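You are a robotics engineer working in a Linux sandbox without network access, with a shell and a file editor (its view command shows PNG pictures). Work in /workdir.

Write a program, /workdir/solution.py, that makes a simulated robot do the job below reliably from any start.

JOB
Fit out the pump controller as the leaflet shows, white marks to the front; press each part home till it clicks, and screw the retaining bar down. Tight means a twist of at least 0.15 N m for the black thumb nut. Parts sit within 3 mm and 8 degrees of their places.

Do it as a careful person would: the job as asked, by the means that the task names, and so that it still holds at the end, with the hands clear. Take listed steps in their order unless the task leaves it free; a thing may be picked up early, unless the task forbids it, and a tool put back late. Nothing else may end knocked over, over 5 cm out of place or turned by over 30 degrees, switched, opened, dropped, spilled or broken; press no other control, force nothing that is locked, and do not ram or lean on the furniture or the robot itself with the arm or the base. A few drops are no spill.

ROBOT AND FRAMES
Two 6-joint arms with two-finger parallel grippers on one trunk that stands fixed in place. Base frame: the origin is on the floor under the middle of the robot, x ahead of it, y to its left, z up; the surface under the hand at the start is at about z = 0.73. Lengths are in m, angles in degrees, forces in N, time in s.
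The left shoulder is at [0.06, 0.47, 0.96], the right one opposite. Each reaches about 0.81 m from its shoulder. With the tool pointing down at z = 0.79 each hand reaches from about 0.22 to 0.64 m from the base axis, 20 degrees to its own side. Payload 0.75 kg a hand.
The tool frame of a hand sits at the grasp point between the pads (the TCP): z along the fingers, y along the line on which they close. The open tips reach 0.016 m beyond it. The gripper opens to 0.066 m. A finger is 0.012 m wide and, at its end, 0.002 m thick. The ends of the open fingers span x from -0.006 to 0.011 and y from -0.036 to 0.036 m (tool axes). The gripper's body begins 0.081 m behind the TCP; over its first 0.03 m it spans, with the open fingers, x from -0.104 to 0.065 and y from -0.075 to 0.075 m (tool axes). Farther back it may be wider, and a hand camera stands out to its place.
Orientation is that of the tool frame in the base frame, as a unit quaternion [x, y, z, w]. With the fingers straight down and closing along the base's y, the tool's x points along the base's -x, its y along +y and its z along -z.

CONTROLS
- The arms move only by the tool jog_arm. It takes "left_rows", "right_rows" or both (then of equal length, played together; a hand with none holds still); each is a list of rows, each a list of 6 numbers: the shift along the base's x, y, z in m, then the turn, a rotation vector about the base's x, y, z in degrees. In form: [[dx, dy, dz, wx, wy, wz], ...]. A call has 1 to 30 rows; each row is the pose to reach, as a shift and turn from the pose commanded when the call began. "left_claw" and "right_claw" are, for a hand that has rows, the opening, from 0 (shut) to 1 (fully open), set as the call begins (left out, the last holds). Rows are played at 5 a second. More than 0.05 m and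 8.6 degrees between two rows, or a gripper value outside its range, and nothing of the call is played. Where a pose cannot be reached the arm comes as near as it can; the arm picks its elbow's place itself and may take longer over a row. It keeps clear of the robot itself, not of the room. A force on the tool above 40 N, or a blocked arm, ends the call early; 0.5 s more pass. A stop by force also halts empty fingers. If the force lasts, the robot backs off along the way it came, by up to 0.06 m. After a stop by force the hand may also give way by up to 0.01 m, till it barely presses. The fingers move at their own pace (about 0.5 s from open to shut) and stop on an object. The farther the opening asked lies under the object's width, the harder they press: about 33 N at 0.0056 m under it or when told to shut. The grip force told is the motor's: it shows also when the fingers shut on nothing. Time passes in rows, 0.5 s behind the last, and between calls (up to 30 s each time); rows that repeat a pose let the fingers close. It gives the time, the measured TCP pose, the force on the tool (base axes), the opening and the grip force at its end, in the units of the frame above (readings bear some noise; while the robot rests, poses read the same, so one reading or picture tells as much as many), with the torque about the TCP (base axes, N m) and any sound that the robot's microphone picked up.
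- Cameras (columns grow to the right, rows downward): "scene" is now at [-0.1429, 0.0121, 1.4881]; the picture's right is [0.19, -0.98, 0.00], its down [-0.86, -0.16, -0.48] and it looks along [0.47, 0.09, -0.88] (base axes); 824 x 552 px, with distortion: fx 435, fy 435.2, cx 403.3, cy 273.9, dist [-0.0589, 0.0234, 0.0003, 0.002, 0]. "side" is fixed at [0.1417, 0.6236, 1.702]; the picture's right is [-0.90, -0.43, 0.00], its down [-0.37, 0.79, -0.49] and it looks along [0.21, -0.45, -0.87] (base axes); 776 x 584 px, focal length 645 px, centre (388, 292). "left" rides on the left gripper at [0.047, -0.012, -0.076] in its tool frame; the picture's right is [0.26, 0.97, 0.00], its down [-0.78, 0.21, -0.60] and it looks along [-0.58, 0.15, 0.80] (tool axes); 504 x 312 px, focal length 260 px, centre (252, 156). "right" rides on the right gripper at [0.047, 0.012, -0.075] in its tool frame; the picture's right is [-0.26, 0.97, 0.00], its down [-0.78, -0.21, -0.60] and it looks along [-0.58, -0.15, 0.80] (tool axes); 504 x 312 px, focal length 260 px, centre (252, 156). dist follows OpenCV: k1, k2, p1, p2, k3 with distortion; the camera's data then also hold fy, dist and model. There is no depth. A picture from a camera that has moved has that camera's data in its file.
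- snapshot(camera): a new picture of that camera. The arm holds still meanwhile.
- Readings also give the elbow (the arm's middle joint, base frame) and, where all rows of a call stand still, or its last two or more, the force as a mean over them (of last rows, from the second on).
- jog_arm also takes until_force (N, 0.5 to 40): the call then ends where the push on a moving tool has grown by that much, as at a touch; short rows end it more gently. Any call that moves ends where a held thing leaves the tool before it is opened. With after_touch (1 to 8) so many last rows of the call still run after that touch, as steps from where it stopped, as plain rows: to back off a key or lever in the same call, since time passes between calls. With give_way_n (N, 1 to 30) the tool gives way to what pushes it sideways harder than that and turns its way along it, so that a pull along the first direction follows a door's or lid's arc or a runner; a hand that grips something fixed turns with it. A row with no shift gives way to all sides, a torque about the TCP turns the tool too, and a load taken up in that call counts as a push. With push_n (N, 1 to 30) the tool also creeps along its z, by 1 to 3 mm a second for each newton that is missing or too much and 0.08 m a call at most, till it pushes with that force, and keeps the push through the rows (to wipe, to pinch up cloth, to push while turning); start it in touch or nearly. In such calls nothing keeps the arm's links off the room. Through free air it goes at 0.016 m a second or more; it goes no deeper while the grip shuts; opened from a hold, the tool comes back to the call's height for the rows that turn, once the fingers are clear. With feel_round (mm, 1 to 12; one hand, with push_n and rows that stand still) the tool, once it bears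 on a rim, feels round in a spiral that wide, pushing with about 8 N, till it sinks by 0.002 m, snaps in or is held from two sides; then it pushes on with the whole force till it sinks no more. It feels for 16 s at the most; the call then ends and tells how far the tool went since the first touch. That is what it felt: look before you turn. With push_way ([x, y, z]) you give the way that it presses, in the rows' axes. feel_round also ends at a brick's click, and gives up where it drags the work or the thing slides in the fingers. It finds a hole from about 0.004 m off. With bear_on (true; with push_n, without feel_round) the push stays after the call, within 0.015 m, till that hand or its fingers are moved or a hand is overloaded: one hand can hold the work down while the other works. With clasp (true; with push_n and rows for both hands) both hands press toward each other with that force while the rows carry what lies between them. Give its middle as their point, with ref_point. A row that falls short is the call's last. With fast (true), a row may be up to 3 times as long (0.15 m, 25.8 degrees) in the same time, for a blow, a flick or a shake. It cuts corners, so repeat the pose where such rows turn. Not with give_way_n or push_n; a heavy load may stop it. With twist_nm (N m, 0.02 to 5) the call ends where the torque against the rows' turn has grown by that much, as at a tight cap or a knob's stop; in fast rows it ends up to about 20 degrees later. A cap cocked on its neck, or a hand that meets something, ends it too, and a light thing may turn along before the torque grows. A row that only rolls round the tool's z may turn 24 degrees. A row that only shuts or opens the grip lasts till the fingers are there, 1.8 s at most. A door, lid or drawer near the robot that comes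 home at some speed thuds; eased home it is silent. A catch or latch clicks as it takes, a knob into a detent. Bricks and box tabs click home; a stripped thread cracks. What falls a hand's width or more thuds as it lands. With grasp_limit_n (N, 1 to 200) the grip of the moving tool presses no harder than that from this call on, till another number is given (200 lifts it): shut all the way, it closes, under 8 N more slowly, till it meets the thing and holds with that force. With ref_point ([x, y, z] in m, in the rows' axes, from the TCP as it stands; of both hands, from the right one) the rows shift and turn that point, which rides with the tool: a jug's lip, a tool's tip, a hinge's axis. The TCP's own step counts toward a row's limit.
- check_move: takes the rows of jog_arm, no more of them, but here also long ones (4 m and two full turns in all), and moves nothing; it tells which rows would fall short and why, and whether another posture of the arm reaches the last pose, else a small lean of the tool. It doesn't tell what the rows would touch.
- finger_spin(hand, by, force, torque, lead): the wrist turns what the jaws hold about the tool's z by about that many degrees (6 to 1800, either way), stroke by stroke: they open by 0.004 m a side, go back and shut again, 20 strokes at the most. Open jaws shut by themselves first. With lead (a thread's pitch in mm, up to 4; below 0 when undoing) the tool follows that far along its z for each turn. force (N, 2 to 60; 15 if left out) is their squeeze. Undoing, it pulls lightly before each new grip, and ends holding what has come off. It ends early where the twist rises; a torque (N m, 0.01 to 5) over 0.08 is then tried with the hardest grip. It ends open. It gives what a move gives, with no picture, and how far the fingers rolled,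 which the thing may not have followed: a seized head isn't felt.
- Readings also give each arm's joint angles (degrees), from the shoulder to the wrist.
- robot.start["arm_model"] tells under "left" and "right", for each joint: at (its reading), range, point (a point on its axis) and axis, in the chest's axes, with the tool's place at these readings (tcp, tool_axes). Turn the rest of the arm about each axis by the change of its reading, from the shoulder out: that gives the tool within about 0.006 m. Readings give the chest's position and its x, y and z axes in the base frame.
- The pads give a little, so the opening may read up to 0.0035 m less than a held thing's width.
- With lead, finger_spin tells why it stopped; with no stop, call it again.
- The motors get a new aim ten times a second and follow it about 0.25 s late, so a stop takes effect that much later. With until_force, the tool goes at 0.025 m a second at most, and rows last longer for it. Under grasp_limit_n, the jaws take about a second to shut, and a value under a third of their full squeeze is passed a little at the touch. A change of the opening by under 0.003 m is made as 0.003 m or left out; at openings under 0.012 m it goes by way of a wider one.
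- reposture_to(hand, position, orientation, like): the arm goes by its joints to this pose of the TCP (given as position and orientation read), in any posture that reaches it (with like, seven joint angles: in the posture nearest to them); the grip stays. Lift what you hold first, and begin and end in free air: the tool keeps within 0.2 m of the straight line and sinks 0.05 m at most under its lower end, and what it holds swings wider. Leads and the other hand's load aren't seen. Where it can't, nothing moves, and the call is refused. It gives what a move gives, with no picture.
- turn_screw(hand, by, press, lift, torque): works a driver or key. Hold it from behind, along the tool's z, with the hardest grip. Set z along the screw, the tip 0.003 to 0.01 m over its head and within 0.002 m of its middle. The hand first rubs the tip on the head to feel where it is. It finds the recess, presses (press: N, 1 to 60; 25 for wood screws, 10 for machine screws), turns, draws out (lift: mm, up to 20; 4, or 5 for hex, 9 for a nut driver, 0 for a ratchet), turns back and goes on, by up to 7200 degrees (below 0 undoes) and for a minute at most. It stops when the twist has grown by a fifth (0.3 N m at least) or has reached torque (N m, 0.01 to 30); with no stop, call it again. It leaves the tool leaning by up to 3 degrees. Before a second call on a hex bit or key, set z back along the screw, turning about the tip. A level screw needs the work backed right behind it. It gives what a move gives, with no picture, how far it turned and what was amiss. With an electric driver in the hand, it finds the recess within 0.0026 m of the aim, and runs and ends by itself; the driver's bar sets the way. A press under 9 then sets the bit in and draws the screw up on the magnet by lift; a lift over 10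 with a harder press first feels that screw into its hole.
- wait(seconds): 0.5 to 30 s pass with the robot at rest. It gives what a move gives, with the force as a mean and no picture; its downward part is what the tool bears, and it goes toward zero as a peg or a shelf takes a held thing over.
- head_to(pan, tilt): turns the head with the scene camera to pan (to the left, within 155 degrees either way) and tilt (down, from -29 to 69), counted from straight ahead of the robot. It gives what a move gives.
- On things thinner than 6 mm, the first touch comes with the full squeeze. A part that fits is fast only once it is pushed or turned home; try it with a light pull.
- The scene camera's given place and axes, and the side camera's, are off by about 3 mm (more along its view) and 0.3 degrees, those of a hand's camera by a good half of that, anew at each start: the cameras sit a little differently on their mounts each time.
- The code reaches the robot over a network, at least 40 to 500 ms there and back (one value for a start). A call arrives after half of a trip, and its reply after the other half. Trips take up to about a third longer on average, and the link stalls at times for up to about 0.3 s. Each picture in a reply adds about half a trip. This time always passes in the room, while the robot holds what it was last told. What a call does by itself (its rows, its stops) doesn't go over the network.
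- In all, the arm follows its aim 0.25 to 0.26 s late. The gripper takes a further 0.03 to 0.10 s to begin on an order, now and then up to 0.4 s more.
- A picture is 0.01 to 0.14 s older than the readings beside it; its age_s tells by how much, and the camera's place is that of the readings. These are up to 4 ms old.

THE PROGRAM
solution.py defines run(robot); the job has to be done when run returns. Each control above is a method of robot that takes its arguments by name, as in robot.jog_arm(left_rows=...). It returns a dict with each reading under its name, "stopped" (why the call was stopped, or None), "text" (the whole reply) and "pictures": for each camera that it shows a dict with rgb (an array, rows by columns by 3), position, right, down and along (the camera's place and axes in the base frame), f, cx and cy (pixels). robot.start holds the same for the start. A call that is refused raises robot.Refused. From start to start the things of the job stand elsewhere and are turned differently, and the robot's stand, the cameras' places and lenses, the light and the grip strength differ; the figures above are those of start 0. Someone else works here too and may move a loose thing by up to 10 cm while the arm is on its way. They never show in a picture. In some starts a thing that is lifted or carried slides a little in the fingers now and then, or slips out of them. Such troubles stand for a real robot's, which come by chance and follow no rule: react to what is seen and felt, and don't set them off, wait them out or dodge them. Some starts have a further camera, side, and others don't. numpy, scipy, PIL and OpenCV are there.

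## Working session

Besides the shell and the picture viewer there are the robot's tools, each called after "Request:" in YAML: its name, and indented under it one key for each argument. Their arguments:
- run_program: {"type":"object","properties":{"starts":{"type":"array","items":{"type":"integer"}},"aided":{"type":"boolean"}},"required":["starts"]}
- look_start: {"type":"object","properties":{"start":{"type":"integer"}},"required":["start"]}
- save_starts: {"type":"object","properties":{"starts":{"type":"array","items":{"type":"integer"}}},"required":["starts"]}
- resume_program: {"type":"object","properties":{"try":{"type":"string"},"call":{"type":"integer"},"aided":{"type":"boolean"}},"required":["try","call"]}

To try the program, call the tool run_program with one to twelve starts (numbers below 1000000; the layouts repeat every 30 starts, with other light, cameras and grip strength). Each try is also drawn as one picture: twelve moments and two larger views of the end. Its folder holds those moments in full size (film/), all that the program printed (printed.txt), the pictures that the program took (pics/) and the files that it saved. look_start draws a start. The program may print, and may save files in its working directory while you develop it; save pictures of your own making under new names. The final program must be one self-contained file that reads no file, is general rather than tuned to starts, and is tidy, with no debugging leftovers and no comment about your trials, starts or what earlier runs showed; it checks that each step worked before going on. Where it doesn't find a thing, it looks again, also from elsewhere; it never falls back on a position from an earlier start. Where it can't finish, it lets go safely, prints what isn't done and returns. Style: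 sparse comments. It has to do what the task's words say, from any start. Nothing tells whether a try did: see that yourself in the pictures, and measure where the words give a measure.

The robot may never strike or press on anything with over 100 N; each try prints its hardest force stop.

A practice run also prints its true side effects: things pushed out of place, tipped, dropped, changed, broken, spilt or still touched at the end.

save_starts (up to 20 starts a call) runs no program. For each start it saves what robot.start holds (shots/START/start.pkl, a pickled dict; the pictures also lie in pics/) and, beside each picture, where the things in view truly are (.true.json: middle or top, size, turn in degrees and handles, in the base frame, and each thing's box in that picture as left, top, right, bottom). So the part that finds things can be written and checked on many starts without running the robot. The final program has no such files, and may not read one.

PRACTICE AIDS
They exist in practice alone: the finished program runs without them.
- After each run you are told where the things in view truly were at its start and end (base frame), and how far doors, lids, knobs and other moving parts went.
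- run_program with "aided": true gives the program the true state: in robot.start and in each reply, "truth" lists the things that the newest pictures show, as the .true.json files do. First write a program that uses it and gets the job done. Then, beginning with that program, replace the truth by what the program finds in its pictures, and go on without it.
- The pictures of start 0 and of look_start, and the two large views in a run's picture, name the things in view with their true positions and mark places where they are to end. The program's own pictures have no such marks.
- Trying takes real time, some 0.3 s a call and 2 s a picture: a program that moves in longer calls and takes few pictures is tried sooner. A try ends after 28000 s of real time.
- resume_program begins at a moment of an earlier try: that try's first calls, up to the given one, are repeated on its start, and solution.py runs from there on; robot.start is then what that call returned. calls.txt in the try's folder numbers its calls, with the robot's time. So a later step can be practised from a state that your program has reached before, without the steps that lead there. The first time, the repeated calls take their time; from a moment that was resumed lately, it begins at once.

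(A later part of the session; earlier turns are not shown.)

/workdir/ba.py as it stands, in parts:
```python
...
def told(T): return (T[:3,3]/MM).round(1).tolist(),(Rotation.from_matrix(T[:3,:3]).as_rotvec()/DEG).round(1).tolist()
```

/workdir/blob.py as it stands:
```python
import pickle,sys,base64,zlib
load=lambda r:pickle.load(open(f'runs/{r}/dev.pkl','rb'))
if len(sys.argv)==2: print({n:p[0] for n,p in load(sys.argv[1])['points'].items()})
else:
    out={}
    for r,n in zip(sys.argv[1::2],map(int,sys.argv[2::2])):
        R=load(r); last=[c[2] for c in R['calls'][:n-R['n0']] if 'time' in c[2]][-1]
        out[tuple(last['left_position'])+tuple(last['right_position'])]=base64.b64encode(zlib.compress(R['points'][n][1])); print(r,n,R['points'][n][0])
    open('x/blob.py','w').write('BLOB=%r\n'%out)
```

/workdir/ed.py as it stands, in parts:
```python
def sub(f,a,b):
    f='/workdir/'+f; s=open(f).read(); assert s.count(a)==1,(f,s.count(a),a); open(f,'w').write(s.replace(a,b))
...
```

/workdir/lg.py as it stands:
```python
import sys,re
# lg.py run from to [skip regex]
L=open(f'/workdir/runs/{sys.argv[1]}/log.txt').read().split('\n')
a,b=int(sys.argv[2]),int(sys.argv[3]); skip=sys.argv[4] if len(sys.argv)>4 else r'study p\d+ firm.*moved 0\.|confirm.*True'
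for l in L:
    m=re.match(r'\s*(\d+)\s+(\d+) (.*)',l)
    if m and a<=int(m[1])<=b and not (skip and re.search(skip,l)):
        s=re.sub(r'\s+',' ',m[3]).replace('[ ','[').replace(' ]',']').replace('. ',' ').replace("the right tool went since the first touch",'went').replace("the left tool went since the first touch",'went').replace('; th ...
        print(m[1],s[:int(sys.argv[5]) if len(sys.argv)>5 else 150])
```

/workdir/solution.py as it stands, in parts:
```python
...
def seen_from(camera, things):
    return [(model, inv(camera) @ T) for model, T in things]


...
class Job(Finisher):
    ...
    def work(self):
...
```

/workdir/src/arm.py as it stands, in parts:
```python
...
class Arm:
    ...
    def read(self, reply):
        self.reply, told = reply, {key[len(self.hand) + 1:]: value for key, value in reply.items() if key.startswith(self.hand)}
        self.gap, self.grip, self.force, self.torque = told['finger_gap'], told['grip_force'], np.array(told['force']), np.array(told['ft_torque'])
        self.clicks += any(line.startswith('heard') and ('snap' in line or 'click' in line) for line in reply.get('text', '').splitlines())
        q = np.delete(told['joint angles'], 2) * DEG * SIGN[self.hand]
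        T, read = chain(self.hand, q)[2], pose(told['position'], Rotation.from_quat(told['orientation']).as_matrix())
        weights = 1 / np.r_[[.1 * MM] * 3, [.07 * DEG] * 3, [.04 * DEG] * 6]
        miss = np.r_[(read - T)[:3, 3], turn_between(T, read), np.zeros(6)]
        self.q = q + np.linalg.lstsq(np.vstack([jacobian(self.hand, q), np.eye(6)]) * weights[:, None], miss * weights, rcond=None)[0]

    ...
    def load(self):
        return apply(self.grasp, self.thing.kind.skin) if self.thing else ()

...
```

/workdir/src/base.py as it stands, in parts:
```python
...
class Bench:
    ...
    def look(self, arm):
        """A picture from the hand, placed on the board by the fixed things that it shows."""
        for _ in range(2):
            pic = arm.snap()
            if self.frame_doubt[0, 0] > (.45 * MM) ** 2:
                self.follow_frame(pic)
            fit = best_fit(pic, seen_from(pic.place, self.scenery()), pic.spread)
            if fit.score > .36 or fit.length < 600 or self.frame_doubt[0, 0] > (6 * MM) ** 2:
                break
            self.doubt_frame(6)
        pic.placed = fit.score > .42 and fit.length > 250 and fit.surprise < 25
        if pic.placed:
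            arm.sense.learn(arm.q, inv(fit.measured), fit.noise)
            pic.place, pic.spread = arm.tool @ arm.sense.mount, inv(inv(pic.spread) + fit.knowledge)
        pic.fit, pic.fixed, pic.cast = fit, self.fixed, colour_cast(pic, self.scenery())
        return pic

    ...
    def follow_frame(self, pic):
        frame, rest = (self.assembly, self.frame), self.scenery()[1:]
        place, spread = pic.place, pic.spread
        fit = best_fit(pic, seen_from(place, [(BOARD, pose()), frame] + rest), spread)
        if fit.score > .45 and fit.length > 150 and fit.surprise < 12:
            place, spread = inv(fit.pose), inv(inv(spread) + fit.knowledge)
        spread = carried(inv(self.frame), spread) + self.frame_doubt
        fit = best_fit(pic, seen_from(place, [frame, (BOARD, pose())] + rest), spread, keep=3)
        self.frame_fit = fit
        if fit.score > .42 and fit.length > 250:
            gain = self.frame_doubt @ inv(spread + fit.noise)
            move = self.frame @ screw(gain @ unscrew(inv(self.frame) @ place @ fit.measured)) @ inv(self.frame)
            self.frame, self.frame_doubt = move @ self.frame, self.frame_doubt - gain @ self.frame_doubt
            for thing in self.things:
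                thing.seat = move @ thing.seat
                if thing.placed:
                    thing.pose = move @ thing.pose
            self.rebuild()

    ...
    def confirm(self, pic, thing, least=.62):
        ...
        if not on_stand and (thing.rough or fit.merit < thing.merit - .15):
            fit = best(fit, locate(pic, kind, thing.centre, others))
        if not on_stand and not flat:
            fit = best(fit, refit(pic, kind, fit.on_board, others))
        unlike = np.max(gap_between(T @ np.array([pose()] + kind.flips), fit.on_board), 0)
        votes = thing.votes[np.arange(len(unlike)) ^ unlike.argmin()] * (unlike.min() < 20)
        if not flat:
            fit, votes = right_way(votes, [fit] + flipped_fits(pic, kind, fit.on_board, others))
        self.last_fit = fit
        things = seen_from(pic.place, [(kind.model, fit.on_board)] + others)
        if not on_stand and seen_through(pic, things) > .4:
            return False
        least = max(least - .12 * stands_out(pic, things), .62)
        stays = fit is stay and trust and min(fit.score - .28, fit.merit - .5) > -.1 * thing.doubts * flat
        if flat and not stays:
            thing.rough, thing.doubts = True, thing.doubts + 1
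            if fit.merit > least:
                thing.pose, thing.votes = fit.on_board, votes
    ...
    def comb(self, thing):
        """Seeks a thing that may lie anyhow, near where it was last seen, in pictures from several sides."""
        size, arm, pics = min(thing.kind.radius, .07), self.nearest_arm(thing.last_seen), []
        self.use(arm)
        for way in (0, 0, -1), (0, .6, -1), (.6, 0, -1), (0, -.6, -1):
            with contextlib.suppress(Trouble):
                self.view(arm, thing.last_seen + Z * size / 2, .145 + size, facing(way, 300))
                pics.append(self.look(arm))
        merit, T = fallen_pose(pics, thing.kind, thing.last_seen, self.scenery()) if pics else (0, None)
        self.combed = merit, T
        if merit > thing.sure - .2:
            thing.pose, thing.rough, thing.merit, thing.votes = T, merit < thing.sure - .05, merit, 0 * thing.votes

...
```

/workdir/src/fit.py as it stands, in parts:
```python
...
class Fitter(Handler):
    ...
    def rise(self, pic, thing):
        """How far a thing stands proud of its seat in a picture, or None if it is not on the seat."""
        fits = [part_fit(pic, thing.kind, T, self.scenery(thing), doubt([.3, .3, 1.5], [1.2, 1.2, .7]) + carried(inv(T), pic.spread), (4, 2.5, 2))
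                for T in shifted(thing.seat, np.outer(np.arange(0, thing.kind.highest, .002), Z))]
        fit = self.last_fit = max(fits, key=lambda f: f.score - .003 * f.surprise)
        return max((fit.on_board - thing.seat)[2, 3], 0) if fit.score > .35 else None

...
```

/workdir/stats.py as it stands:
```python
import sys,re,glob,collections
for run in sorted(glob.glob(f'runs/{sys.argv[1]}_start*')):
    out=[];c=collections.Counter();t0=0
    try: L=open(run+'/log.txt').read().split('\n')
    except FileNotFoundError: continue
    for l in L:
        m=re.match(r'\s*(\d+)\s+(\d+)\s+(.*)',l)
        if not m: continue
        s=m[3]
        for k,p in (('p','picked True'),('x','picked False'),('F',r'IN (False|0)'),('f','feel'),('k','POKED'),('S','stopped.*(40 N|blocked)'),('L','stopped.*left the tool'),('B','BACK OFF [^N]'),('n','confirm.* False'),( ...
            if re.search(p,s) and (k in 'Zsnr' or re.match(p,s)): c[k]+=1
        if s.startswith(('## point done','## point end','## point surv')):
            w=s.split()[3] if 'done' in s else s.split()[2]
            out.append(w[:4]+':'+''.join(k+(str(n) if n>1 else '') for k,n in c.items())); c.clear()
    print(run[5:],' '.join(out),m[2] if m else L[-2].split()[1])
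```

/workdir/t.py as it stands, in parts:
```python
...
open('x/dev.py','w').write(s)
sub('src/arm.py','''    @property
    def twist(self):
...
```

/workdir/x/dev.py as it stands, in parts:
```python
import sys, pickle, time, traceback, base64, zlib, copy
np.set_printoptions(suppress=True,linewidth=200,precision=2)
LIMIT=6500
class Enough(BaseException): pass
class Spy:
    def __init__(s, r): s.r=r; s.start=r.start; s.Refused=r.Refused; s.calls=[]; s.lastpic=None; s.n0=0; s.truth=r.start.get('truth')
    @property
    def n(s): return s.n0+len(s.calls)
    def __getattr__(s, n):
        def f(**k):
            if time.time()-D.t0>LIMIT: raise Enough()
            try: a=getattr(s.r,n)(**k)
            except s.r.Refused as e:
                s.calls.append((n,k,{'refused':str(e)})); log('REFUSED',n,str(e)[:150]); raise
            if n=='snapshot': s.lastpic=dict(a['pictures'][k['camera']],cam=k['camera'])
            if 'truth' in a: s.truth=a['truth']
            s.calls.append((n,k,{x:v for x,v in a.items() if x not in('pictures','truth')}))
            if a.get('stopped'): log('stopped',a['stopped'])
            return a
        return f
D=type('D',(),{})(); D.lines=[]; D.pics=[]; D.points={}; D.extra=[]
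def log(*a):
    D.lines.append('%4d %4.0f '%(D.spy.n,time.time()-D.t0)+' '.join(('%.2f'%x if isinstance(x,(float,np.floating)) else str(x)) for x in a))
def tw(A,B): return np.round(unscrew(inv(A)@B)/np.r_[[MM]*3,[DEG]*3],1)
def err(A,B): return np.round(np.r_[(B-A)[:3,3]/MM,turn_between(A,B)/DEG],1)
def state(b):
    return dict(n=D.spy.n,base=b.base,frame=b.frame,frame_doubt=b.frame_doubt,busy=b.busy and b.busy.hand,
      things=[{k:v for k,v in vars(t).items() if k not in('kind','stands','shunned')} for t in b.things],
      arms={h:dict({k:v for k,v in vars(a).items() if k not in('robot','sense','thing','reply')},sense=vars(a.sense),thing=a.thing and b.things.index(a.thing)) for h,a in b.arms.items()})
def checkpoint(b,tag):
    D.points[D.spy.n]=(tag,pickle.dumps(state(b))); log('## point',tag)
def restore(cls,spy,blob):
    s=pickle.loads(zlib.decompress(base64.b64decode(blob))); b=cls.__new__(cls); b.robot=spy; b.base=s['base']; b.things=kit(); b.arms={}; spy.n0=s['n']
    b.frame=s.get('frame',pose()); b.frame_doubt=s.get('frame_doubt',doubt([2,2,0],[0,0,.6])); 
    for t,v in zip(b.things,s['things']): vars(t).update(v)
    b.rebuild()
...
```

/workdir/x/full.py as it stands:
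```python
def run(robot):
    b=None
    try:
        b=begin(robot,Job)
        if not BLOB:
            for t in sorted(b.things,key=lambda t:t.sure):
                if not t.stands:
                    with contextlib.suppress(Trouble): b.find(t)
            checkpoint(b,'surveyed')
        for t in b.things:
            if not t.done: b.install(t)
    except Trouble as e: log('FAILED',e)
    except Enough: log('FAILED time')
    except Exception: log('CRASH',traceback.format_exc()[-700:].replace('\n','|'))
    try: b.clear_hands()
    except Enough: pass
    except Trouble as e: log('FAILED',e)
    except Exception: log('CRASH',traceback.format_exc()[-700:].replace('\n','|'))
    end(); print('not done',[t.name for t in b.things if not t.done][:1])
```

```bash
cd /workdir; cat src/plan.py src/work.py; python stats.py 037; python stats.py 038
```

```text
BACK_OFF, FALL, REGRASP = .045, .006, 5


class Planner:
    """Chooses holds and places to set a thing down, so that it gets from where it is to its seat."""

    def __init__(self, bench, thing):
        self.thing, self.kind, self.room, self.arms = thing, thing.kind, bench.room(thing), list(bench.arms.values())
        self.holds, self.widths, self.costs = self.kind.holds
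        self.holder = next((arm for arm in self.arms if arm.thing is thing), None)
        if self.holder:
            self.holds = np.concatenate([self.holds, [inv(self.holder.grasp)]])
            self.widths, self.costs = np.r_[self.widths, self.holder.width], np.r_[self.costs, 0]

    def places(self, count, any_face=False):
        """Free poses in which the thing can rest."""
        stands = np.reshape([T for T in self.thing.stands if self.room.clearance(apply(T, self.kind.centre)[None]) > .003], (-1, 4, 4))
        if self.kind.racked and not any_face:
            return stands
        R = np.array([R for R, _ in self.kind.faces])[rng.choice(len(self.kind.faces), 8 * count, p=None if any_face else self.kind.liking)]
        T = self.kind.resting(rot(Z, rng.uniform(0, 360, len(R))) @ R, rng.uniform([-.165, -.41, 0], [.11, .41, 0], (len(R), 3)))
        T = np.concatenate([np.reshape(self.thing.stops, (-1, 4, 4)), T])
        T = T[np.all(np.abs(apply(T, self.kind.model.corners)[..., :2] - [-.03, 0]) < [.16, .435], (1, 2))]
        shadow = apply(T, self.kind.skin[::3]) * [1.15, 1.15, 0] - apply(T, self.kind.centre[None]) * [.15, .15, 0]
        return np.concatenate([stands, T[self.room.headroom(shadow, 1)[0] > -MM][:count]])

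    def rate(self, P, useful, usual_tilt, fall=0):
        """What each hold of each arm costs at some poses of the thing; the present hold may let it fall a little."""
        costs = np.full((len(P), 2, len(self.holds)), np.inf, 'f4')
        tilt = np.arccos(np.clip(-P[:, 2, :3] @ self.holds[:, :3, 2].T, -1, 1)) / DEG
        for width in np.unique(self.widths):
            pairs = np.argwhere((tilt < 62) & (self.widths == width) & useful)
            points = hand_points(self.kind.opening(width), *EDGES).astype('f4')
            for some in np.array_split(pairs, len(pairs) // 3000 + 1):
                T = P[some[:, 0]] @ self.holds[some[:, 1]]
                near, wide = self.room.headroom(apply(T.astype('f4'), points), 0, 1)
                near = np.where(some[:, 1] < len(self.kind.holds[0]), near, np.maximum(near, np.minimum(near + fall, 1.3 * MM)))
                free = (near > 1.2 * MM) & (self.room.headroom(apply(T, np.outer([-.14, -.2], Z)), 2)[0] > .035)
                (i, j), T = some[free].T, T[free]
                cost = 3 * MM / near[free] + 1.5 * (wide[free] < MM) + self.costs[j] / 2 + (tilt[i, j] / usual_tilt) ** 2
                for k, arm in enumerate(self.arms):
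                    slack = arm.slack(np.stack([T, shifted(T, -BACK_OFF * T[:, :3, 2]), shifted(T, self.kind.lift * Z)])).min(0)
                    failed = sum((norm((T - S)[:, :3, 3]) < .04) & (np.sum(T[:, :3, :3] * S[:3, :3], (1, 2)) > 2.8)
                                 for which, S in self.thing.shunned if which is arm)
                    costs[i, k, j] = np.where(slack > 1, cost + 8 / (np.abs(slack) + 1) + 2 * failed, np.inf)
        return costs

    def next_step(self):
        """The arm, its hold and its width, the pose to bring the thing to, and whether that is the seat."""
        goals = self.thing.seat @ self.kind.goals
        first = self.rate((pose() if self.holder else self.thing.pose)[None], True, 50)
        last = self.rate(shifted(goals, Z * self.kind.drop), True, self.kind.seat_tilt, self.kind.drop / 2) + (goals[:, 2, :1, None] / .05) ** 2
        if self.holder:
            first[:] = np.inf
            first[0, self.arms.index(self.holder), -1] = 0
        useful = np.isfinite(np.concatenate([first, last])).any((0, 1))
        for count, holds, any_face, enough in (0, useful, False, 7), (1200, useful, False, 17), (1500, True, False, 40), (2500, True, True, np.inf):
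            P = np.concatenate([[pose()], goals, self.places(count, any_face)])
            costs = np.concatenate([first, last, self.rate(P[1 + len(goals):], holds, 50, FALL)])
            if self.holder:
                costs[:, 1 - self.arms.index(self.holder), -1] = np.inf
            total, rows, columns = cheapest(costs.reshape(len(P), -1), 1 + len(goals))
            self.report = count, total, [(p <= len(goals), P[p]) for p in rows], columns, 0
            if total < enough:
                self.thing.stops = P[rows[:-1]]
                arm, hold = divmod(columns[0], len(self.holds))
                return self.arms[arm], self.holds[hold], self.widths[hold], P[rows[0]], rows[0] <= len(goals)
        raise Trouble('no way was found to bring the %s to its place' % self.thing.name)


def cheapest(costs, spots):
    """The cheapest way from row 0 to one of the rows before `spots`, setting down three times at most: cost, rows, columns."""
    best, holding, stages = (np.inf, [], []), costs[0], []
    for regrasps in range(4 if len(costs) > spots else 1):
        stages.append((holding, (holding + costs).min(1)))
        p = 1 + stages[-1][1][1:spots].argmin()
        if stages[-1][1][p] < best[0]:
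            rows, columns = [p], []
            for k in range(regrasps, -1, -1):
                columns.insert(0, (stages[k][0] + costs[rows[0]]).argmin())
                if k:
                    rows.insert(0, spots + (stages[k - 1][1][spots:] + costs[spots:, columns[0]]).argmin())
            best = stages[-1][1][p], rows, columns
        holding = (stages[-1][1][spots:, None] + costs[spots:]).min(0, initial=np.inf) + REGRASP
    return best


class Handler(Bench):
    """Picks things up and sets them down."""

    def way_out(self, arm, T, thing, gap):
        """The direction in which the hand gets clear of a thing: back along the fingers, or more upright where that is not free."""
        ways = unit(np.outer([0, .5, 1.5, 50], Z) - T[:3, 2])
        poses, room = shifted(T, ways[:, None] * np.linspace(.2, 1, 5)[:, None] * BACK_OFF), self.room(thing)
        free = np.minimum(arm.clearance(poses, room, gap).min(1), arm.clearance(poses[:, -1], room, max(gap, .05)))
        return ways[np.argmax(np.minimum(free, .004) - .002 * (arm.slack(poses[:, -1]) < 0))]

    def pick(self, arm, thing, hold, width):
        """Grips and lifts a thing; where it is not as expected, only what is known of it changes."""
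        self.use(arm)
        planned, gap = thing.pose, thing.kind.opening(width)
        way = self.way_out(arm, planned @ hold, thing, gap)
        backs = np.outer(np.arange(.02, .07, .003), way)
        back = backs[np.argmax(arm.clearance(shifted(planned @ hold, backs), Room([(thing.kind.model, planned)]), 0) > .003)]
        arm.travel(shifted(planned @ hold, way * max(BACK_OFF, norm(back) + .012)), self.room(), max(gap, .05))
        if not self.check(self.look(arm), thing):
            return
        if gap_between(planned @ hold, thing.pose @ hold)[0] > 6 or gap_between(planned, thing.pose)[1] > 6:
            return
        T = thing.pose @ hold
        arm.glide(shifted(T, back), claw=gap)
        arm.settle(shifted(T, back), 1.5, 2)
        stopped = arm.glide(T, step=6)
        if not stopped:
            arm.settle(T, 1.5, 1)
            off = unscrew(inv(T) @ arm.tool)
            arm.claw(0, grasp_limit_n=200)
        if stopped or not -5 * MM < arm.gap - width < 1.5 * MM:
            self.let_go(arm, thing, gap)
            thing.rough = True
            thing.shunned.append((arm, T))
            return
        arm.thing, arm.hold, arm.grasp, arm.width = thing, hold, inv(hold @ screw(off * [1, 0, 1, 0, 1, 0])), width
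        thing.pose, thing.doubts = None, 0
        arm.glide(shifted(arm.tool, Z * thing.kind.lift))
        self.study(arm, thing.kind.flips)

    def study(self, arm, flips=()):
        """Measures how the thing sits in the fingers; tells by how far (mm) it has moved in them."""
        thing, before = arm.thing, arm.grasp
        pic = self.look(arm)
        pic.hidden[:], pic.near_bias = False, .5
        tool = pic.place @ inv(arm.sense.mount)
        others = self.scenery(thing) + [(finger_model(arm.gap + MM), tool)]

        def fit_near(grasp, shift, turn, *options):
            spread = carried(inv(grasp) @ pose([PAD_X, 0, .01]), doubt(shift, turn))
            return part_fit(pic, thing.kind, tool @ grasp, others, spread, *options)

        firm = fit_near(before, [.6, .4, .6], [.7, .8, .7], (5, 3, 2))
        slides = np.outer([0, .008, .016][:3 if thing.kind.racked and firm.score < .45 else 1], -arm.tool[2, :3])
        loose = max((fit_near(grasp, [4, .5, 4], [2, 9, 2]) for grasp in shifted(before, slides)), key=lambda f: f.score)
        fit = firm if firm.score - .003 * firm.surprise > loose.score - .05 else loose
        if flips:
            fit.merit = max(fit.merit, loose.merit) + .03
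            flipped = [fit_near(arm.sense.mount @ fit.pose @ flip, [2.5, .5, 2.5], [2, 3, 2]) for flip in flips]
            fit, thing.votes = right_way(thing.votes, [fit] + flipped)
        self.last_fit, self.both = fit, (firm, loose)
        arm.grasp = arm.sense.mount @ fit.pose
        if thing.kind is NUT:  # its knurled outline tells its distance less well than the place at which it was gripped
            sight = unit((arm.grasp - arm.sense.mount)[:3, 3])
            along, moved = np.array([sight, (arm.grasp - before)[:3, 3]]) @ before[:3, :3] * [1, 1, .5]
            arm.grasp = shifted(arm.grasp, -sight * (along @ moved) / (along @ along))
        return norm(apply(arm.grasp, thing.kind.model.corners) - apply(before, thing.kind.model.corners)).max() / MM

    def grip_deeper(self, arm):
        """Stands a card that has slid in the fingers on the board beside the rack, and slides the fingers down it again."""
        P = np.array([T @ pose(y * Y) for T in arm.thing.stands for y in (-.014, .014)])
        P = P[(arm.clearance(P @ arm.hold, self.room(), arm.width + .004) > MM) & (arm.slack(P @ arm.hold) > 1)]
        T = shifted(P, Z * .012) @ inv(arm.grasp)
        over = self.go_to_any(arm, T[np.argsort(np.sum(gap_between(arm.tool, T), 0))], self.room(), .003)
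        if not arm.glide(shifted(over, -Z * .018), step=3):
            arm.glide(shifted(over, -Z * .012) @ arm.grasp @ arm.hold, step=4, claw=arm.width + .003)
            arm.claw(0)
            arm.grasp = inv(arm.hold)
        arm.glide(shifted(arm.tool, Z * .03))
        self.study(arm)

    def release(self, arm, thing, gap, distance):
        arm.claw(gap)
        if arm.thing:
            arm.thing, thing.pose = None, arm.tool @ arm.grasp
        arm.glide(shifted(arm.tool, self.way_out(arm, arm.tool, thing, gap) * distance))

    def let_go(self, arm, thing, gap):
        """Opens the fingers, backs off and looks where the thing is now."""
        self.release(arm, thing, gap, BACK_OFF)
        self.check(self.look(arm), thing)

    def set_down(self, arm, P):
        thing = arm.thing
        arm.travel(shifted(P, Z * thing.kind.lift) @ inv(arm.grasp), self.room())
        if self.study(arm) > 3:
            return
        hover, *stages = (.026, .013, -.0015) if thing.kind.racked else (.005, -.0015)
        if thing.kind.racked:
            self.hold_still(arm, lambda: shifted(P, Z * hover) @ inv(arm.grasp), .6)
        T = P @ inv(arm.grasp)
        headroom = self.room().headroom(apply(T, hand_points(thing.kind.opening(arm.width), *EDGES)), 0)[0]
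        T = shifted(T, Z * np.clip(MM - headroom, 0, FALL))
        if not thing.kind.racked:
            arm.glide(shifted(T, Z * hover))
            arm.settle(shifted(T, Z * hover), 1.2, 2)
        if any(arm.glide(shifted(T, Z * height), step=2.5) or (arm.tool - T)[2, 3] > max(height, 0) + .004 for height in stages):
            arm.glide(shifted(T, Z * thing.kind.lift))
            thing.stops = []
            thing.shunned.append((arm, T))
            return
        self.let_go(arm, thing, thing.kind.opening(arm.width))

    def hold_still(self, arm, goal, within):
        """Brings the tool to goal(), which depends on how the thing is held, as exactly as the camera tells."""
        arm.glide(goal())
        for _ in range(4):
            self.study(arm)
            before = arm.reply
            arm.settle(goal(), within, 2, apply(arm.grasp, arm.thing.kind.tips))
            if arm.reply is before:
                return
037_start22 surv: gree:p2fk grey:p2f rear:p3f fron:p2f supp:p red:p yell:p blue:p2Sk3 blac:p oran:p reta:p left:ps2f righ:p end: 2464
037_start23 surv: gree:p2sf grey:p3f rear:p3f fron:pf supp:p red:p yell:p blue:p blac:p oran:p reta:p left:pf righ:pf end: 2301
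037_start24 surv: gree:p2f2k grey:p3f rear:p3xsf fron:pf2 supp:p red:p yell:p blue:p blac:p oran:p reta:pf left:p righ:p end: 2467
037_start25 surv:n gree:p2f grey:p3f rear:p2f fron:p2f supp:S6B3xs2p2 red:p yell:p blue:p blac:p oran:p reta:pf left:p2 righ:nxp end: 2549
037_start26 surv: gree:p2srf grey:pfs rear:xp3f fron:p2f supp:p red:p yell:p blue:s3pS blac:s3pF oran:s3pF2 reta:p left:p2 righ:p end: 2665
037_start31 surv:n3 gree:p2s2f grey:p3sf rear:p2 fron:p3f supp:p red:p yell:p blue:np blac:p2s5 oran:p reta:p left:p2 righ:p end: 2687
037_start33 surv:n gree:p3f grey:p2f rear:p2sf2 fron:p3f2 supp:p red:p yell:ps6F3Sk3 blue:np2 blac:p oran:s2pk3S reta:p2s7Ff left:p3f2sF end:pFf 4506
037_start36 surv: gree:p2f grey:p3fs rear:p2f fron:p3f end:B4 1267
037_start37 surv: gree:p2f3F grey:p2f2 rear:p3sf fron:p2f supp:pf red:p yell:p blue:ps2F blac:p oran:p reta:p3L2x2rk left:p2 righ:p end: 2881
037_start39 surv:n8 gree:n8xp3f6FSk2s2 grey:p2f rear:p2f2 fron:Zspf supp:p2 red:sp yell:p blue:ps blac:s5p2SF oran:sp reta:p2s3f left:p2 righ:pf end: 3911
037_start44 surv: gree:p2sf grey:sp2f rear:p3s2f3k fron:p2f supp:p2 red:p yell:p blue:p blac:n2p oran:p reta:p left:pf righ:p end: 2516
037_start51 surv:n gree:p2f grey:p3f rear:p2f fron:Bp3f supp:p2 red:nps yell:p blue:np3s5 blac:sp oran:s13p2F reta:ps4fF left:p3s righ:p end: 4056
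038_start27 surv:n gree:p3f grey:p2f2 rear:p3s2f fron:p2f supp:Bps red:p yell:p blue:s2p blac:p oran:p reta:p2LxBsf2F left:p2 righ:p end: 3177
038_start28 surv: gree:p3f grey:p2f rear:p2f fron:p2f supp:Bp red:p yell:p blue:p blac:p oran:p reta:p left:p righ:p end: 2703
038_start29 surv: gree:p3sf2 grey:p3f rear:p3fS fron:p2sf supp:p red:p yell:p blue:sp blac:p oran:p reta:p left:p righ:p end: 3051
038_start30 surv: gree:p3f grey:p2rf rear:p2f2 fron:p3f supp:p red:p yell:p blue:s3pF2 blac:p oran:p reta:p left:pf righ:pF end: 2823
038_start40 surv: gree:p2f grey:p2f rear:p3f fron:p3sf supp:p2 red:p yell:p blue:p blac:pF oran:ps reta:ps left:p2 righ:p end: 3083
038_start41 surv: gree:p2f grey:p2f3F rear:p2f fron:p2f supp:p red:p yell:p blue:p blac:ps oran:p reta:p left:p2f righ:p end: 3288
038_start55 surv:n2 gree:xp2sf2 grey:p3f rear:p3f fron:p2f2 supp:S2x2Zsp2 red:p yell:p blue:p blac:np oran:p reta:p left:p2f righ:p end: 3488
038_start61 surv: gree:p2f grey:p4f2 rear:p2f2 fron:p3f2 supp:p2L red:p yell:p blue:p blac:p oran:p reta:s3pf left:p2n2x2B righ:pf end: 3926
038_start63 surv: gree:nxp3f grey:p2f rear:p3f2 fron:p2sf supp:p red:ps yell:p blue:p2s2B blac:p oran:ps reta:ps left:p2f righ:p end: 5084
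038_start66 surv:n3 gree:p2f grey:x2sp3f rear:p2f2 fron:p3f2 supp:xp2 red:p yell:p blue:p2nx blac:p5B oran:p reta:p left:p2s3 righ:p end: 4910
038_start69 surv: gree:p2sf grey:p2f2 rear:p2f fron:pf supp:p2 red:p yell:ps blue:p blac:p oran:p reta:p left:p2s righ:pf end: 2625
038_start81 surv:n3 gree:p2f grey:p3 rear:p2f2 fron:B2p3f supp:p3f2sF red:np yell:p blue:p2 blac:p2F4 oran:n2p reta:p left:p2 righ:p2f2F end: 5757
```

```bash
cd /workdir; export OMP_NUM_THREADS=1; cp -r src old/src_044; python - <<'EOF'
from ed import *
sub('src/base.py','pic.fit, pic.fixed, pic.cast = fit, self.fixed, colour_cast','pic.fixed, pic.cast = self.fixed, colour_cast')
sub('src/base.py','        self.frame_fit = fit\n','')
sub('src/base.py','        self.last_fit = fit\n','')
sub('src/base.py','        self.combed = merit, T\n','')
sub('src/plan.py','            self.report = count, total, [(p <= len(goals), P[p]) for p in rows], columns, 0\n','')
sub('src/work.py','        self.last_fit, self.both = fit, (firm, loose)\n','')
sub('src/fit.py','fit = self.last_fit = max(','fit = max(')
sub('src/arm.py',"self.gap, self.grip, self.force, self.torque = told['finger_gap'], told['grip_force'], ","self.gap, self.force, self.torque = told['finger_gap'], ")
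open('build.py','w').write('''import sys
mods=open('/workdir/src/ORDER').read().split()
s=''.join(open(f'/workdir/src/{m}.py').read() for m in mods)
HOOKS=[('        pic.fixed, pic.cast = self.fixed, colour_cast','        pic.fit = fit\\n'),
('        if fit.score > .42 and fit.length > 250:\\n','        self.frame_fit = fit\\n'),
('        things = seen_from(pic.place, [(kind.model, fit.on_board)] + others)\\n','        self.last_fit = fit\\n'),
('        if merit > thing.sure - .2:\\n','        self.combed = merit, T\\n'),
('            if total < enough:\\n','            self.report = count, total, [(p <= len(goals), P[p]) for p in rows], columns, 0\\n'),
('        arm.grasp = arm.sense.mount @ fit.pose\\n','        self.last_fit, self.both = fit, (firm, loose)\\n'),
('        return max((fit.on_board - thing.seat)[2, 3], 0)','        self.last_fit = fit\\n'),
('        self.clicks += any(',"        self.grip = told['grip_force']\\n")]
if 'x/dev.py' in sys.argv:
    for anchor,line in HOOKS:
        assert s.count(anchor)==1,(anchor,s.count(anchor))
        s=s.replace(anchor,line+anchor)
for f in sys.argv[1:]: s+='\\n\\n'+open(f).read()
compile(s,'solution.py','exec')
open('/workdir/solution.py','w').write(s)
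print(len(s.splitlines()),'lines')
''')
EOF
python build.py x/dev.py x/full.py; python lg.py 038_start81 502 650 'frame|confirm.*True' 170
```

```text
2210 lines
502  rise p144 blue card 5.74 0.58 [0.1 -0 5.7 -0.3 -0.1 -0.1]
502 ## point done blue card
505 plan black card 1200 9.40 L w14 c2.0 40>40(seat)
513  study p147 firm 0.69 1.34 0.70 moved 1.30 gap 13.0 
513 picked True 13.00 32.90
513 plan black card 0 6.37 L w14 c0.0 -1>40(seat)
515  study p148 firm 0.68 0.04 0.68 moved 0.23 gap 13.0 [0 -2.6 71.3 -0.2 -0.1 -0.3]
515 ## point over black card
517  study p149 firm 0.68 1.30 0.68 moved 1.46 gap 13.0 [2 -1.6 64.8 -0.4 -4.5 -0.]
520  study p150 firm 0.70 0.29 0.70 moved 0.65 gap 13.0 [3.4 -1.4 67.8 -0.5 -5 -0.]
523  study p151 firm 0.69 0.07 0.69 moved 0.32 gap 13.0 [1.3 -1.3 63.5 -0 -4.6 -0.3]
526  study p152 firm 0.70 0.07 0.69 moved 0.32 gap 13.0 [4.8 -2.2 67.5 -0.5 -5.5 -0.1]
528  lined [2.6 0.6 65.4 0.1 -5 -0.]
530  study p153 firm 0.69 0.93 0.69 moved 1.33 gap 13.0 [4.6 -2.3 51.2 -0.2 -1.8 0.]
530  IN False [4.6 -2.3 51.2 -0.2 -1.8 0.]
532  study p154 firm 0.68 0.15 0.68 moved 0.43 gap 13.0 [6.4 -2.6 64.9 -0.3 -2.3 0.3]
532 plan black card 1200 8.35 L w14 c0.0 -1>40(seat)
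534  study p155 firm 0.68 0.33 0.68 moved 0.72 gap 13.0 [1.4 -1.7 73.1 -0.1 -0.8 -0.3]
534 ## point over black card
536  study p156 firm 0.68 0.63 0.68 moved 1.03 gap 13.0 [1.2 -0 65.8 0.2 -4.5 -0.3]
539  study p157 firm 0.69 0.17 0.69 moved 0.50 gap 13.0 [3.7 -1 68.5 -0.5 -5.1 -0.4]
542  study p158 firm 0.70 0.00 0.70 moved 0.04 gap 13.0 [4.4 1.5 66.7 0.1 -5.4 0.1]
545  study p159 firm 0.70 0.01 0.70 moved 0.13 gap 13.0 [5 0.3 65.9 -0.1 -5.6 -0.1]
547  lined [2.3 -0.2 65.7 -0.2 -4.9 -0.3]
549  study p160 firm 0.68 0.76 0.68 moved 1.22 gap 13.0 [4.8 -2 51.2 -0.3 -1.7 -0.2]
549  IN False [4.8 -2 51.2 -0.3 -1.7 -0.2]
551  study p161 firm 0.70 0.29 0.71 moved 0.69 gap 13.0 [8.2 -3.2 67.8 -0.7 -2.5 -0.]
551 plan black card 1200 10.34 L w14 c0.0 -1>40(seat)
553  study p162 firm 0.68 0.45 0.67 moved 0.84 gap 13.0 [1.2 -1.4 68.5 0.2 -0.6 -0.3]
553 ## point over black card
555  study p163 firm 0.68 0.29 0.68 moved 0.70 gap 13.0 [2.1 -0.1 64.5 -0 -4.6 -0.]
558  study p164 firm 0.68 0.28 0.67 moved 0.66 gap 13.0 [2.6 0.4 66 -0.1 -5.1 -0.2]
558  lined [2.6 0.4 66 -0.1 -5.1 -0.2]
560  study p165 firm 0.68 0.85 0.69 moved 1.29 gap 13.0 [4.2 -2 51.1 -0.6 -1.7 -0.2]
560  IN False [4.2 -2 51.1 -0.6 -1.7 -0.2]
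562  study p166 firm 0.68 0.14 0.69 moved 0.50 gap 13.0 [4.5 -2.8 63 -0.7 -2.1 -0.5]
562 plan black card 1200 12.53 L w14 c0.0 -1>39(seat)
564  study p167 firm 0.67 0.49 0.66 moved 0.89 gap 13.0 [-0.2 -1.1 66.8 0.2 -0.4 -0.1]
564 ## point over black card
566  study p168 firm 0.69 0.36 0.70 moved 0.78 gap 13.0 [1.6 -1 67.3 -0.1 -4.8 -0.2]
568  study p169 firm 0.67 0.02 0.67 moved 0.16 gap 13.0 [2.7 -0.3 66.2 -0.1 -5.1 -0.3]
571  study p170 firm 0.67 0.06 0.68 moved 0.29 gap 13.0 [3.6 0.8 65.4 0.2 -5 -0.2]
574  study p171 firm 0.69 0.04 0.69 moved 0.26 gap 13.0 [3.7 -0.4 66.5 -0.3 -5.2 -0.1]
575  lined [2 0.5 66.2 -0.1 -4.9 0.]
577  study p172 firm 0.67 0.23 0.67 moved 0.64 gap 13.0 [3.5 -1.6 51.3 -0.7 -1.5 -0.1]
577  IN False [3.5 -1.6 51.3 -0.7 -1.5 -0.1]
579  study p173 firm 0.69 0.29 0.69 moved 0.71 gap 13.0 [7.6 -4.7 75.5 -1.6 -2.6 0.1]
581  study p174 firm 0.72 0.44 0.72 moved 0.84 gap 13.0 
583  study p175 firm 0.70 0.07 0.69 moved 0.35 gap 13.0 
586  study p176 firm 0.68 0.04 0.68 moved 0.24 gap 13.0 
588  study p177 firm 0.70 0.00 0.70 moved 0.08 gap 13.0 
591  study p178 firm 0.69 0.00 0.69 moved 0.05 gap 13.0 
595  study p179 firm 0.69 1.91 0.69 moved 1.82 gap 13.0 
597  study p180 firm 0.62 0.06 0.62 moved 0.33 gap 13.0 
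600  study p181 firm 0.61 0.04 0.61 moved 0.18 gap 13.0 
603  study p182 firm 0.63 0.02 0.63 moved 0.18 gap 13.0 
606  study p183 firm 0.64 0.01 0.63 moved 0.15 gap 13.0 
614 BACK OFF None
616 plan black card 1200 11.01 L w14 c3.0 45>45(seat)
624  look p187 False 0.70 66 0.02
624  study p187 firm 0.66 1.92 0.63 moved 1.61 gap 13.0 
624 picked True 13.00 33.00
624 plan black card 0 6.25 L w14 c0.0 -1>44(seat)
626  study p188 firm 0.58 0.50 0.58 moved 0.88 gap 13.0 [-4 -1.3 72.6 -0.2 -0 -1.3]
626 ## point over black card
628  study p189 firm 0.58 0.31 0.60 moved 0.59 gap 13.0 [2.1 0.5 66.4 -0.2 -5.1 -0.4]
630  study p190 firm 0.59 0.10 0.58 moved 0.33 gap 13.0 [3.6 0.5 65.4 -0 -4.9 -0.1]
633  study p191 firm 0.60 0.03 0.61 moved 0.25 gap 13.0 [3.9 0.3 67.1 -0.1 -5 -0.2]
636  study p192 firm 0.58 0.04 0.58 moved 0.25 gap 13.0 [3.4 1.4 65.7 -0.1 -5 -0.2]
636  lined [3.4 1.4 65.7 -0.1 -5 -0.2]
638  study p193 firm 0.58 3.92 0.60 moved 2.61 gap 13.0 [1.3 -0.8 41.1 -0.3 -1.3 -0.8]
641  bear 18 [0.6 -1 3.7 -0.3 0.6 -0.] [6.7 -6.8 16.9] 
642  bear 18 [0.4 -1 3.6 0.1 0.6 -0.4] [-9.1 10.3 16.3] 
643  bear 26 [-1.3 -0.5 -0.8 -0.1 0.5 0.1] [7.7 -6.4 25.1] ['heard: snap']
643  pushed 1 [-1.3 -0.5 -0.8 -0.1 0.5 0.1]
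644  bear 0 [0.7 0.8 -0.3 1 -0.8 -0.7] [-4 4.3 -0.9] 
645  study p194 firm 0.53 1.13 0.54 moved 0.86 gap 13.0 [1.1 0.3 -0.2 0.7 -0.9 -1.]
645  IN 1 [1.1 0.3 -0.2 0.7 -0.9 -1.]
648 ## point released
649  rise p195 black card 0 0.54 [0 -0 -0.1 0.4 -0.4 -0.7]
649 ## point done black card
```

```bash
cd /workdir; python lg.py 038_start63 369 778 'frame|confirm.*True|study p\d+ firm.*moved 0\.' 150 | awk '{k=$2" "$3; if (NR<45 || NR%8==0) print}' | head -80; python lg.py 038_start63 369 778 'frame|confirm.*True' 150 | wc -l
```

```text
369  rise p102 yellow card 3.47 0.69 [0 0 3.5 -0.7 -0.3 0.1]
369 ## point done yellow card
372 plan blue card 1200 16.88 L w14 c0.5 5>5(25,400 up) L w14 c2.0 35>35(seat)
380  study p105 LOOSE 0.64 8.03 0.66 moved 2.58 [0.3 0.1 -0.6 -0 -0.1 0.] gap 13.0 
380 picked True 13.00 32.90
380 plan blue card 1200 14.67 L w14 c0.0 -1>4(25,400 up) L w14 c2.0 35>35(seat)
389 plan blue card 1200 16.62 L w14 c0.0 -1>4(25,400 up) L w14 c2.0 35>35(seat)
406 plan blue card 1500 18.61 L w14 c0.0 -1>4(25,400 up) L w14 c2.0 35>35(seat)
423 plan blue card 1500 20.60 L w14 c0.0 -1>4(25,400 up) L w14 c2.0 35>35(seat)
432 plan blue card 1500 22.59 L w14 c0.0 -1>4(25,400 up) L w14 c2.0 35>35(seat)
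449 plan blue card 1500 24.55 L w14 c0.0 -1>4(25,400 up) L w14 c2.0 35>35(seat)
466 plan blue card 1500 26.54 L w14 c0.0 -1>4(25,400 up) L w14 c2.0 35>35(seat)
483 plan blue card 1500 28.52 L w14 c0.0 -1>4(25,400 up) L w14 c2.0 35>35(seat)
492 plan blue card 1500 30.18 L w14 c0.0 -1>4(25,310 up) L w52 c6.0 15>15(25,400 up) L w14 c2.0 35>35(seat)
509 plan blue card 1500 30.56 L w14 c0.0 -1>4(25,400 up) L w14 c2.0 35>35(seat)
512  study p145 firm 0.66 1.63 0.66 moved 1.84 gap 13.0 
521 plan blue card 1500 29.96 L w14 c0.0 -1>5(25,310 up) L w52 c6.0 15>15(25,400 up) L w14 c2.0 35>35(seat)
524  study p149 LOOSE 0.58 9.05 0.70 moved 9.69 [-3.3 -0.9 -3.9 -0.9 2.4 0.3] gap 13.0 
524 plan blue card 1500 32.25 L w14 c0.0 -1>2(25,400 up) L w14 c2.0 35>35(seat)
534 plan blue card 1500 34.24 L w14 c0.0 -1>2(25,400 up) L w14 c2.0 35>35(seat)
550 plan blue card 1500 36.22 L w14 c0.0 -1>2(25,400 up) L w14 c2.0 35>35(seat)
567 plan blue card 1500 38.21 L w14 c0.0 -1>1(25,400 up) L w14 c2.0 35>35(seat)
584 plan blue card 2500 40.22 L w14 c0.0 -1>1(25,400 up) L w14 c2.0 35>35(seat)
601 plan blue card 2500 42.21 L w14 c0.0 -1>1(25,400 up) L w14 c2.0 35>35(seat)
607 plan blue card 1500 17.27 L w14 c0.0 -1>1(25,310 up) L w14 c2.0 35>35(seat)
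624 plan blue card 2500 44.22 L w14 c0.0 -1>1(25,400 up) L w14 c2.0 35>35(seat)
633 plan blue card 2500 46.22 L w14 c0.0 -1>1(25,400 up) L w14 c2.0 35>35(seat)
644 plan blue card 2500 48.22 L w14 c0.0 -1>1(25,400 up) L w14 c2.0 35>35(seat)
653 plan blue card 2500 50.22 L w14 c0.0 -1>1(25,400 up) L w14 c2.0 35>35(seat)
670 plan blue card 2500 52.22 L w14 c0.0 -1>1(25,400 up) L w14 c2.0 35>35(seat)
684 plan blue card 1500 18.90 L w14 c0.0 -1>1(25,310 up) L w14 c2.0 35>35(seat)
694 BACK OFF the blue card could not be taken to its place
696 plan blue card 1500 21.08 L w14 c0.0 -1>1(25,310 up) L w14 c2.0 35>35(seat)
713 plan blue card 2500 54.12 L w14 c0.0 -1>1(25,400 up) L w14 c2.0 35>35(seat)
729 plan blue card 1500 23.14 L w14 c0.0 -1>1(25,310 up) L w14 c2.0 35>35(seat)
737 plan blue card 2500 56.04 L w14 c0.0 -1>1(25,400 up) L w14 c2.0 35>35(seat)
739  study p217 LOOSE 0.60 4.96 0.70 moved 7.96 [-3.2 -0.3 -3.1 -0.5 2.3 0.3] gap 13.0 
739 plan blue card 1500 21.73 L w14 c0.0 -1>2(25,310 up) L w14 c2.0 35>35(seat)
745 plan blue card 1500 23.67 L w14 c0.0 -1>3(25,310 up) L w14 c1.5 35>35(seat)
754 plan blue card 1200 7.87 L w14 c1.5 35>35(seat)
761  study p224 firm 0.74 4.87 0.74 moved 1.53 gap 13.0 
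761 picked True 13.00 32.90
761 plan blue card 0 5.62 L w14 c0.0 -1>35(seat)
763 ## point over blue card
771  pushed 1 [-2.3 0.1 -1 0.2 1.1 0.5]
169
```

```bash
cd /workdir; cat calls.py; python - <<'EOF'
import pickle,numpy as np
R=pickle.load(open('runs/038_start63/dev.pkl','rb'))
for i in list(range(380,407))+list(range(739,754)):
    n,k,a=R['calls'][i]
    if n=='snapshot': print(i+1,'snap'); continue
    print(i+1,n,len(k.get('left_rows',[])),a.get('left_position'),a.get('left_force'),a.get('left_joint angles'),a.get('stopped'),[l for l in a['text'].split('\n') if not l.startswith(('time','left_','right_','chest','head','left j','right j','stops so'))])
EOF
grep -E "^ *(38[0-9]|39[0-9]|40[0-6]) " runs/038_start63/log.txt | cut -c1-120
```

```text
import pickle,sys,numpy as np
R=pickle.load(open(f'runs/{sys.argv[1]}/dev.pkl','rb'))
for n in range(int(sys.argv[2]),int(sys.argv[3])+1):
    name,k,a=R['calls'][n-1-R['n0']]
    h=k.get('hand') or k.get('camera') or ('left' if 'left_rows' in k else 'right')
    kk={x:(len(v),np.round(v[-1],3).tolist()) if x.endswith('rows') else v for x,v in k.items() if x not in('like','orientation')}
    rest=[l for l in a.get('text','').split('\n') if not l.startswith(('time','left_','right_','chest','head','left j','right j','stops so'))]
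    print(n,name,kk,a.get(h+'_position'),a.get(h+'_force'),a.get(h+'_finger_gap'),a.get('refused',''),rest)
381 jog_arm 30 [0.6191, 0.3989, 0.9841] [-10.5, 1.3, -2.3] [7.5, 43.4, 0.0, 37.7, -0.7, 93.8, 8.8] None []
382 jog_arm 3 [0.6082, 0.4005, 0.915] [-6.9, 0.6, -0.3] [7.5, 52.1, 0.0, 34.7, -0.7, 99.0, 8.9] None []
383 snap
384 jog_arm 7 [0.6093, 0.3995, 0.8695] [1.1, -0.2, 3.2] [7.4, 52.6, 0.0, 42.5, -0.2, 90.6, 8.3] None []
385 snap
386 reposture_to 0 [0.6084, 0.4001, 0.8689] [19.9, -1.7, -0.2] [7.2, 52.1, 0.0, 43.5, 0.0, 89.9, 8.3] None []
387 snap
388 jog_arm 7 [0.6089, 0.3998, 0.8619] [-1.9, 0.7, 8.6] [7.1, 52.1, 0.0, 44.9, 0.6, 88.2, 8.1] None []
389 jog_arm 9 [0.6077, 0.3999, 0.9135] [-11.4, 1.5, -2.6] [7.1, 52.0, 0.0, 35.2, 0.5, 98.8, 8.5] None []
390 jog_arm 2 [0.608, 0.3998, 0.9199] [1.2, 0.1, -5.3] [7.2, 52.1, 0.0, 33.8, 0.3, 99.9, 8.5] None []
391 snap
392 jog_arm 8 [0.609, 0.3994, 0.8701] [1.5, -0.8, 2.8] [7.2, 52.6, 0.0, 42.4, 0.3, 90.7, 8.3] None []
393 snap
394 reposture_to 0 [0.6084, 0.4002, 0.8676] [10.5, -0.9, -3.6] [7.1, 52.6, 0.0, 42.8, 0.3, 90.5, 8.0] None []
395 reposture_to 0 [0.6081, 0.3999, 0.8716] [19.0, -2.2, -1.1] [7.1, 51.8, 0.0, 43.6, 0.5, 90.0, 8.4] None []
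396 snap
397 reposture_to 0 [0.6087, 0.3998, 0.8707] [-3.9, 0.6, 1.3] [7.1, 51.9, 0.0, 43.6, 0.5, 89.8, 8.0] None []
398 reposture_to 0 [0.6072, 0.3998, 0.866] [-15.6, 1.6, -1.4] [7.1, 52.5, 0.0, 43.4, 0.5, 90.2, 8.0] None []
399 snap
400 reposture_to 0 [0.6095, 0.4005, 0.8694] [3.8, -0.9, -4.6] [7.1, 52.5, 0.0, 42.7, 0.2, 90.2, 8.0] None []
401 reposture_to 0 [0.6092, 0.4003, 0.872] [17.2, -1.8, -2.6] [7.1, 51.7, 0.0, 43.7, 0.3, 89.6, 8.2] None []
402 snap
403 reposture_to 0 [0.6085, 0.4006, 0.8715] [0.3, 0.3, 2.9] [7.0, 51.8, 0.0, 43.7, 0.7, 89.8, 8.1] None []
404 reposture_to 0 [0.6077, 0.4006, 0.8666] [-12.5, 1.0, -1.3] [7.0, 52.3, 0.0, 43.7, 0.7, 89.8, 7.9] None []
405 jog_arm 6 [0.6089, 0.4004, 0.8616] [3.9, -0.3, 15.9] [7.0, 52.5, 0.0, 44.1, 0.7, 88.9, 8.1] None []
406 jog_arm 9 [0.6083, 0.4008, 0.9157] [-16.9, 1.9, -3.5] [7.0, 51.9, 0.0, 35.1, 0.5, 98.8, 8.2] None []
407 jog_arm 2 [0.6078, 0.4004, 0.9189] [-4.6, 0.6, -3.0] [7.1, 51.9, 0.0, 34.3, 0.5, 99.4, 8.3] None []
740 jog_arm 10 [0.6079, 0.3097, 0.9239] [-6.4, 2.0, -0.5] [16.6, 49.9, 0.0, 37.0, -0.8, 92.2, 17.3] None []
741 snap
742 jog_arm 8 [0.6071, 0.3108, 0.8751] [1.2, -1.1, 2.1] [16.6, 49.8, 0.0, 46.5, -1.0, 82.6, 17.7] None []
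743 snap
744 jog_arm 6 [0.6074, 0.3105, 0.8683] [-6.4, 1.2, 10.7] [16.6, 49.9, 0.0, 47.6, -1.0, 81.0, 17.4] None []
745 jog_arm 9 [0.6065, 0.312, 0.9196] [-13.2, 3.7, -2.4] [16.5, 49.1, 0.0, 39.4, -1.0, 90.6, 17.3] None []
746 jog_arm 2 [0.6073, 0.3114, 0.9225] [-15.4, 4.5, -3.0] [16.5, 49.6, 0.0, 37.9, -0.9, 91.7, 17.3] None []
747 snap
748 jog_arm 7 [0.6073, 0.3111, 0.875] [1.3, 0.0, 3.1] [16.6, 50.0, 0.0, 46.2, -1.2, 82.8, 17.6] None []
749 snap
750 jog_arm 6 [0.6069, 0.3114, 0.8622] [1.3, 0.0, 2.2] [16.6, 50.5, 0.0, 47.8, -1.2, 80.7, 17.6] None []
751 jog_arm 7 [0.6073, 0.3112, 0.8486] [2.4, -0.8, 5.9] [16.6, 51.1, 0.0, 49.2, -1.2, 78.6, 17.7] None []
752 jog_arm 1 [0.6073, 0.3111, 0.8485] [5.2, -0.5, 0.6] [16.6, 51.1, 0.0, 49.2, -1.2, 78.6, 17.7] None []
753 jog_arm 7 [0.6049, 0.3117, 0.895] [1.9, 0.2, -4.3] [16.6, 48.3, 0.0, 45.6, -1.2, 84.8, 17.7] None []
754 snap
 380 1626   study p105 LOOSE 0.64 8.03 0.66 moved 2.58 [ 0.3  0.1 -0.6 -0.  -0.1  0. ] gap 13.0 
 380 1626 picked True 13.00 32.90
 380 1626 plan blue card 1200 14.67 L w14 c0.0 -1>4(25,400 up) L w14 c2.0 35>35(seat)
 383 1637   study p106 firm 0.68 0.74 0.68 moved 0.97  gap 13.0 
 385 1641   study p107 firm 0.68 0.10 0.68 moved 0.37  gap 13.0 
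 387 1644   study p108 firm 0.68 0.01 0.68 moved 0.12  gap 13.0 
 389 1652 plan blue card 1200 16.62 L w14 c0.0 -1>4(25,400 up) L w14 c2.0 35>35(seat)
 391 1655   study p109 firm 0.68 0.05 0.67 moved 0.23  gap 13.0 
 393 1660   study p110 firm 0.68 0.03 0.68 moved 0.19  gap 13.0 
 396 1663   study p111 firm 0.68 0.00 0.68 moved 0.04  gap 13.0 
 399 1667   study p112 firm 0.69 0.01 0.69 moved 0.05  gap 13.0 
 402 1670   study p113 firm 0.68 0.00 0.68 moved 0.08  gap 13.0 
 406 1680 plan blue card 1500 18.61 L w14 c0.0 -1>4(25,400 up) L w14 c2.0 35>35(seat)
```

```bash
cd /workdir; python blob.py 038_start66 | tr ',' '\n' | grep -E "blue|black|yellow"; python lg.py 038_start66 400 760 'frame|confirm.*True|study p\d+ firm.*moved [01]\.' 150 | awk '/done yellow/{f=1} f{print} /done black/{exit}'
```

```text
 361: 'over yellow card'
 374: 'done yellow card'
 410: 'over blue card'
 429: 'done blue card'
 833: 'over black card'
 847: 'done black card'
```

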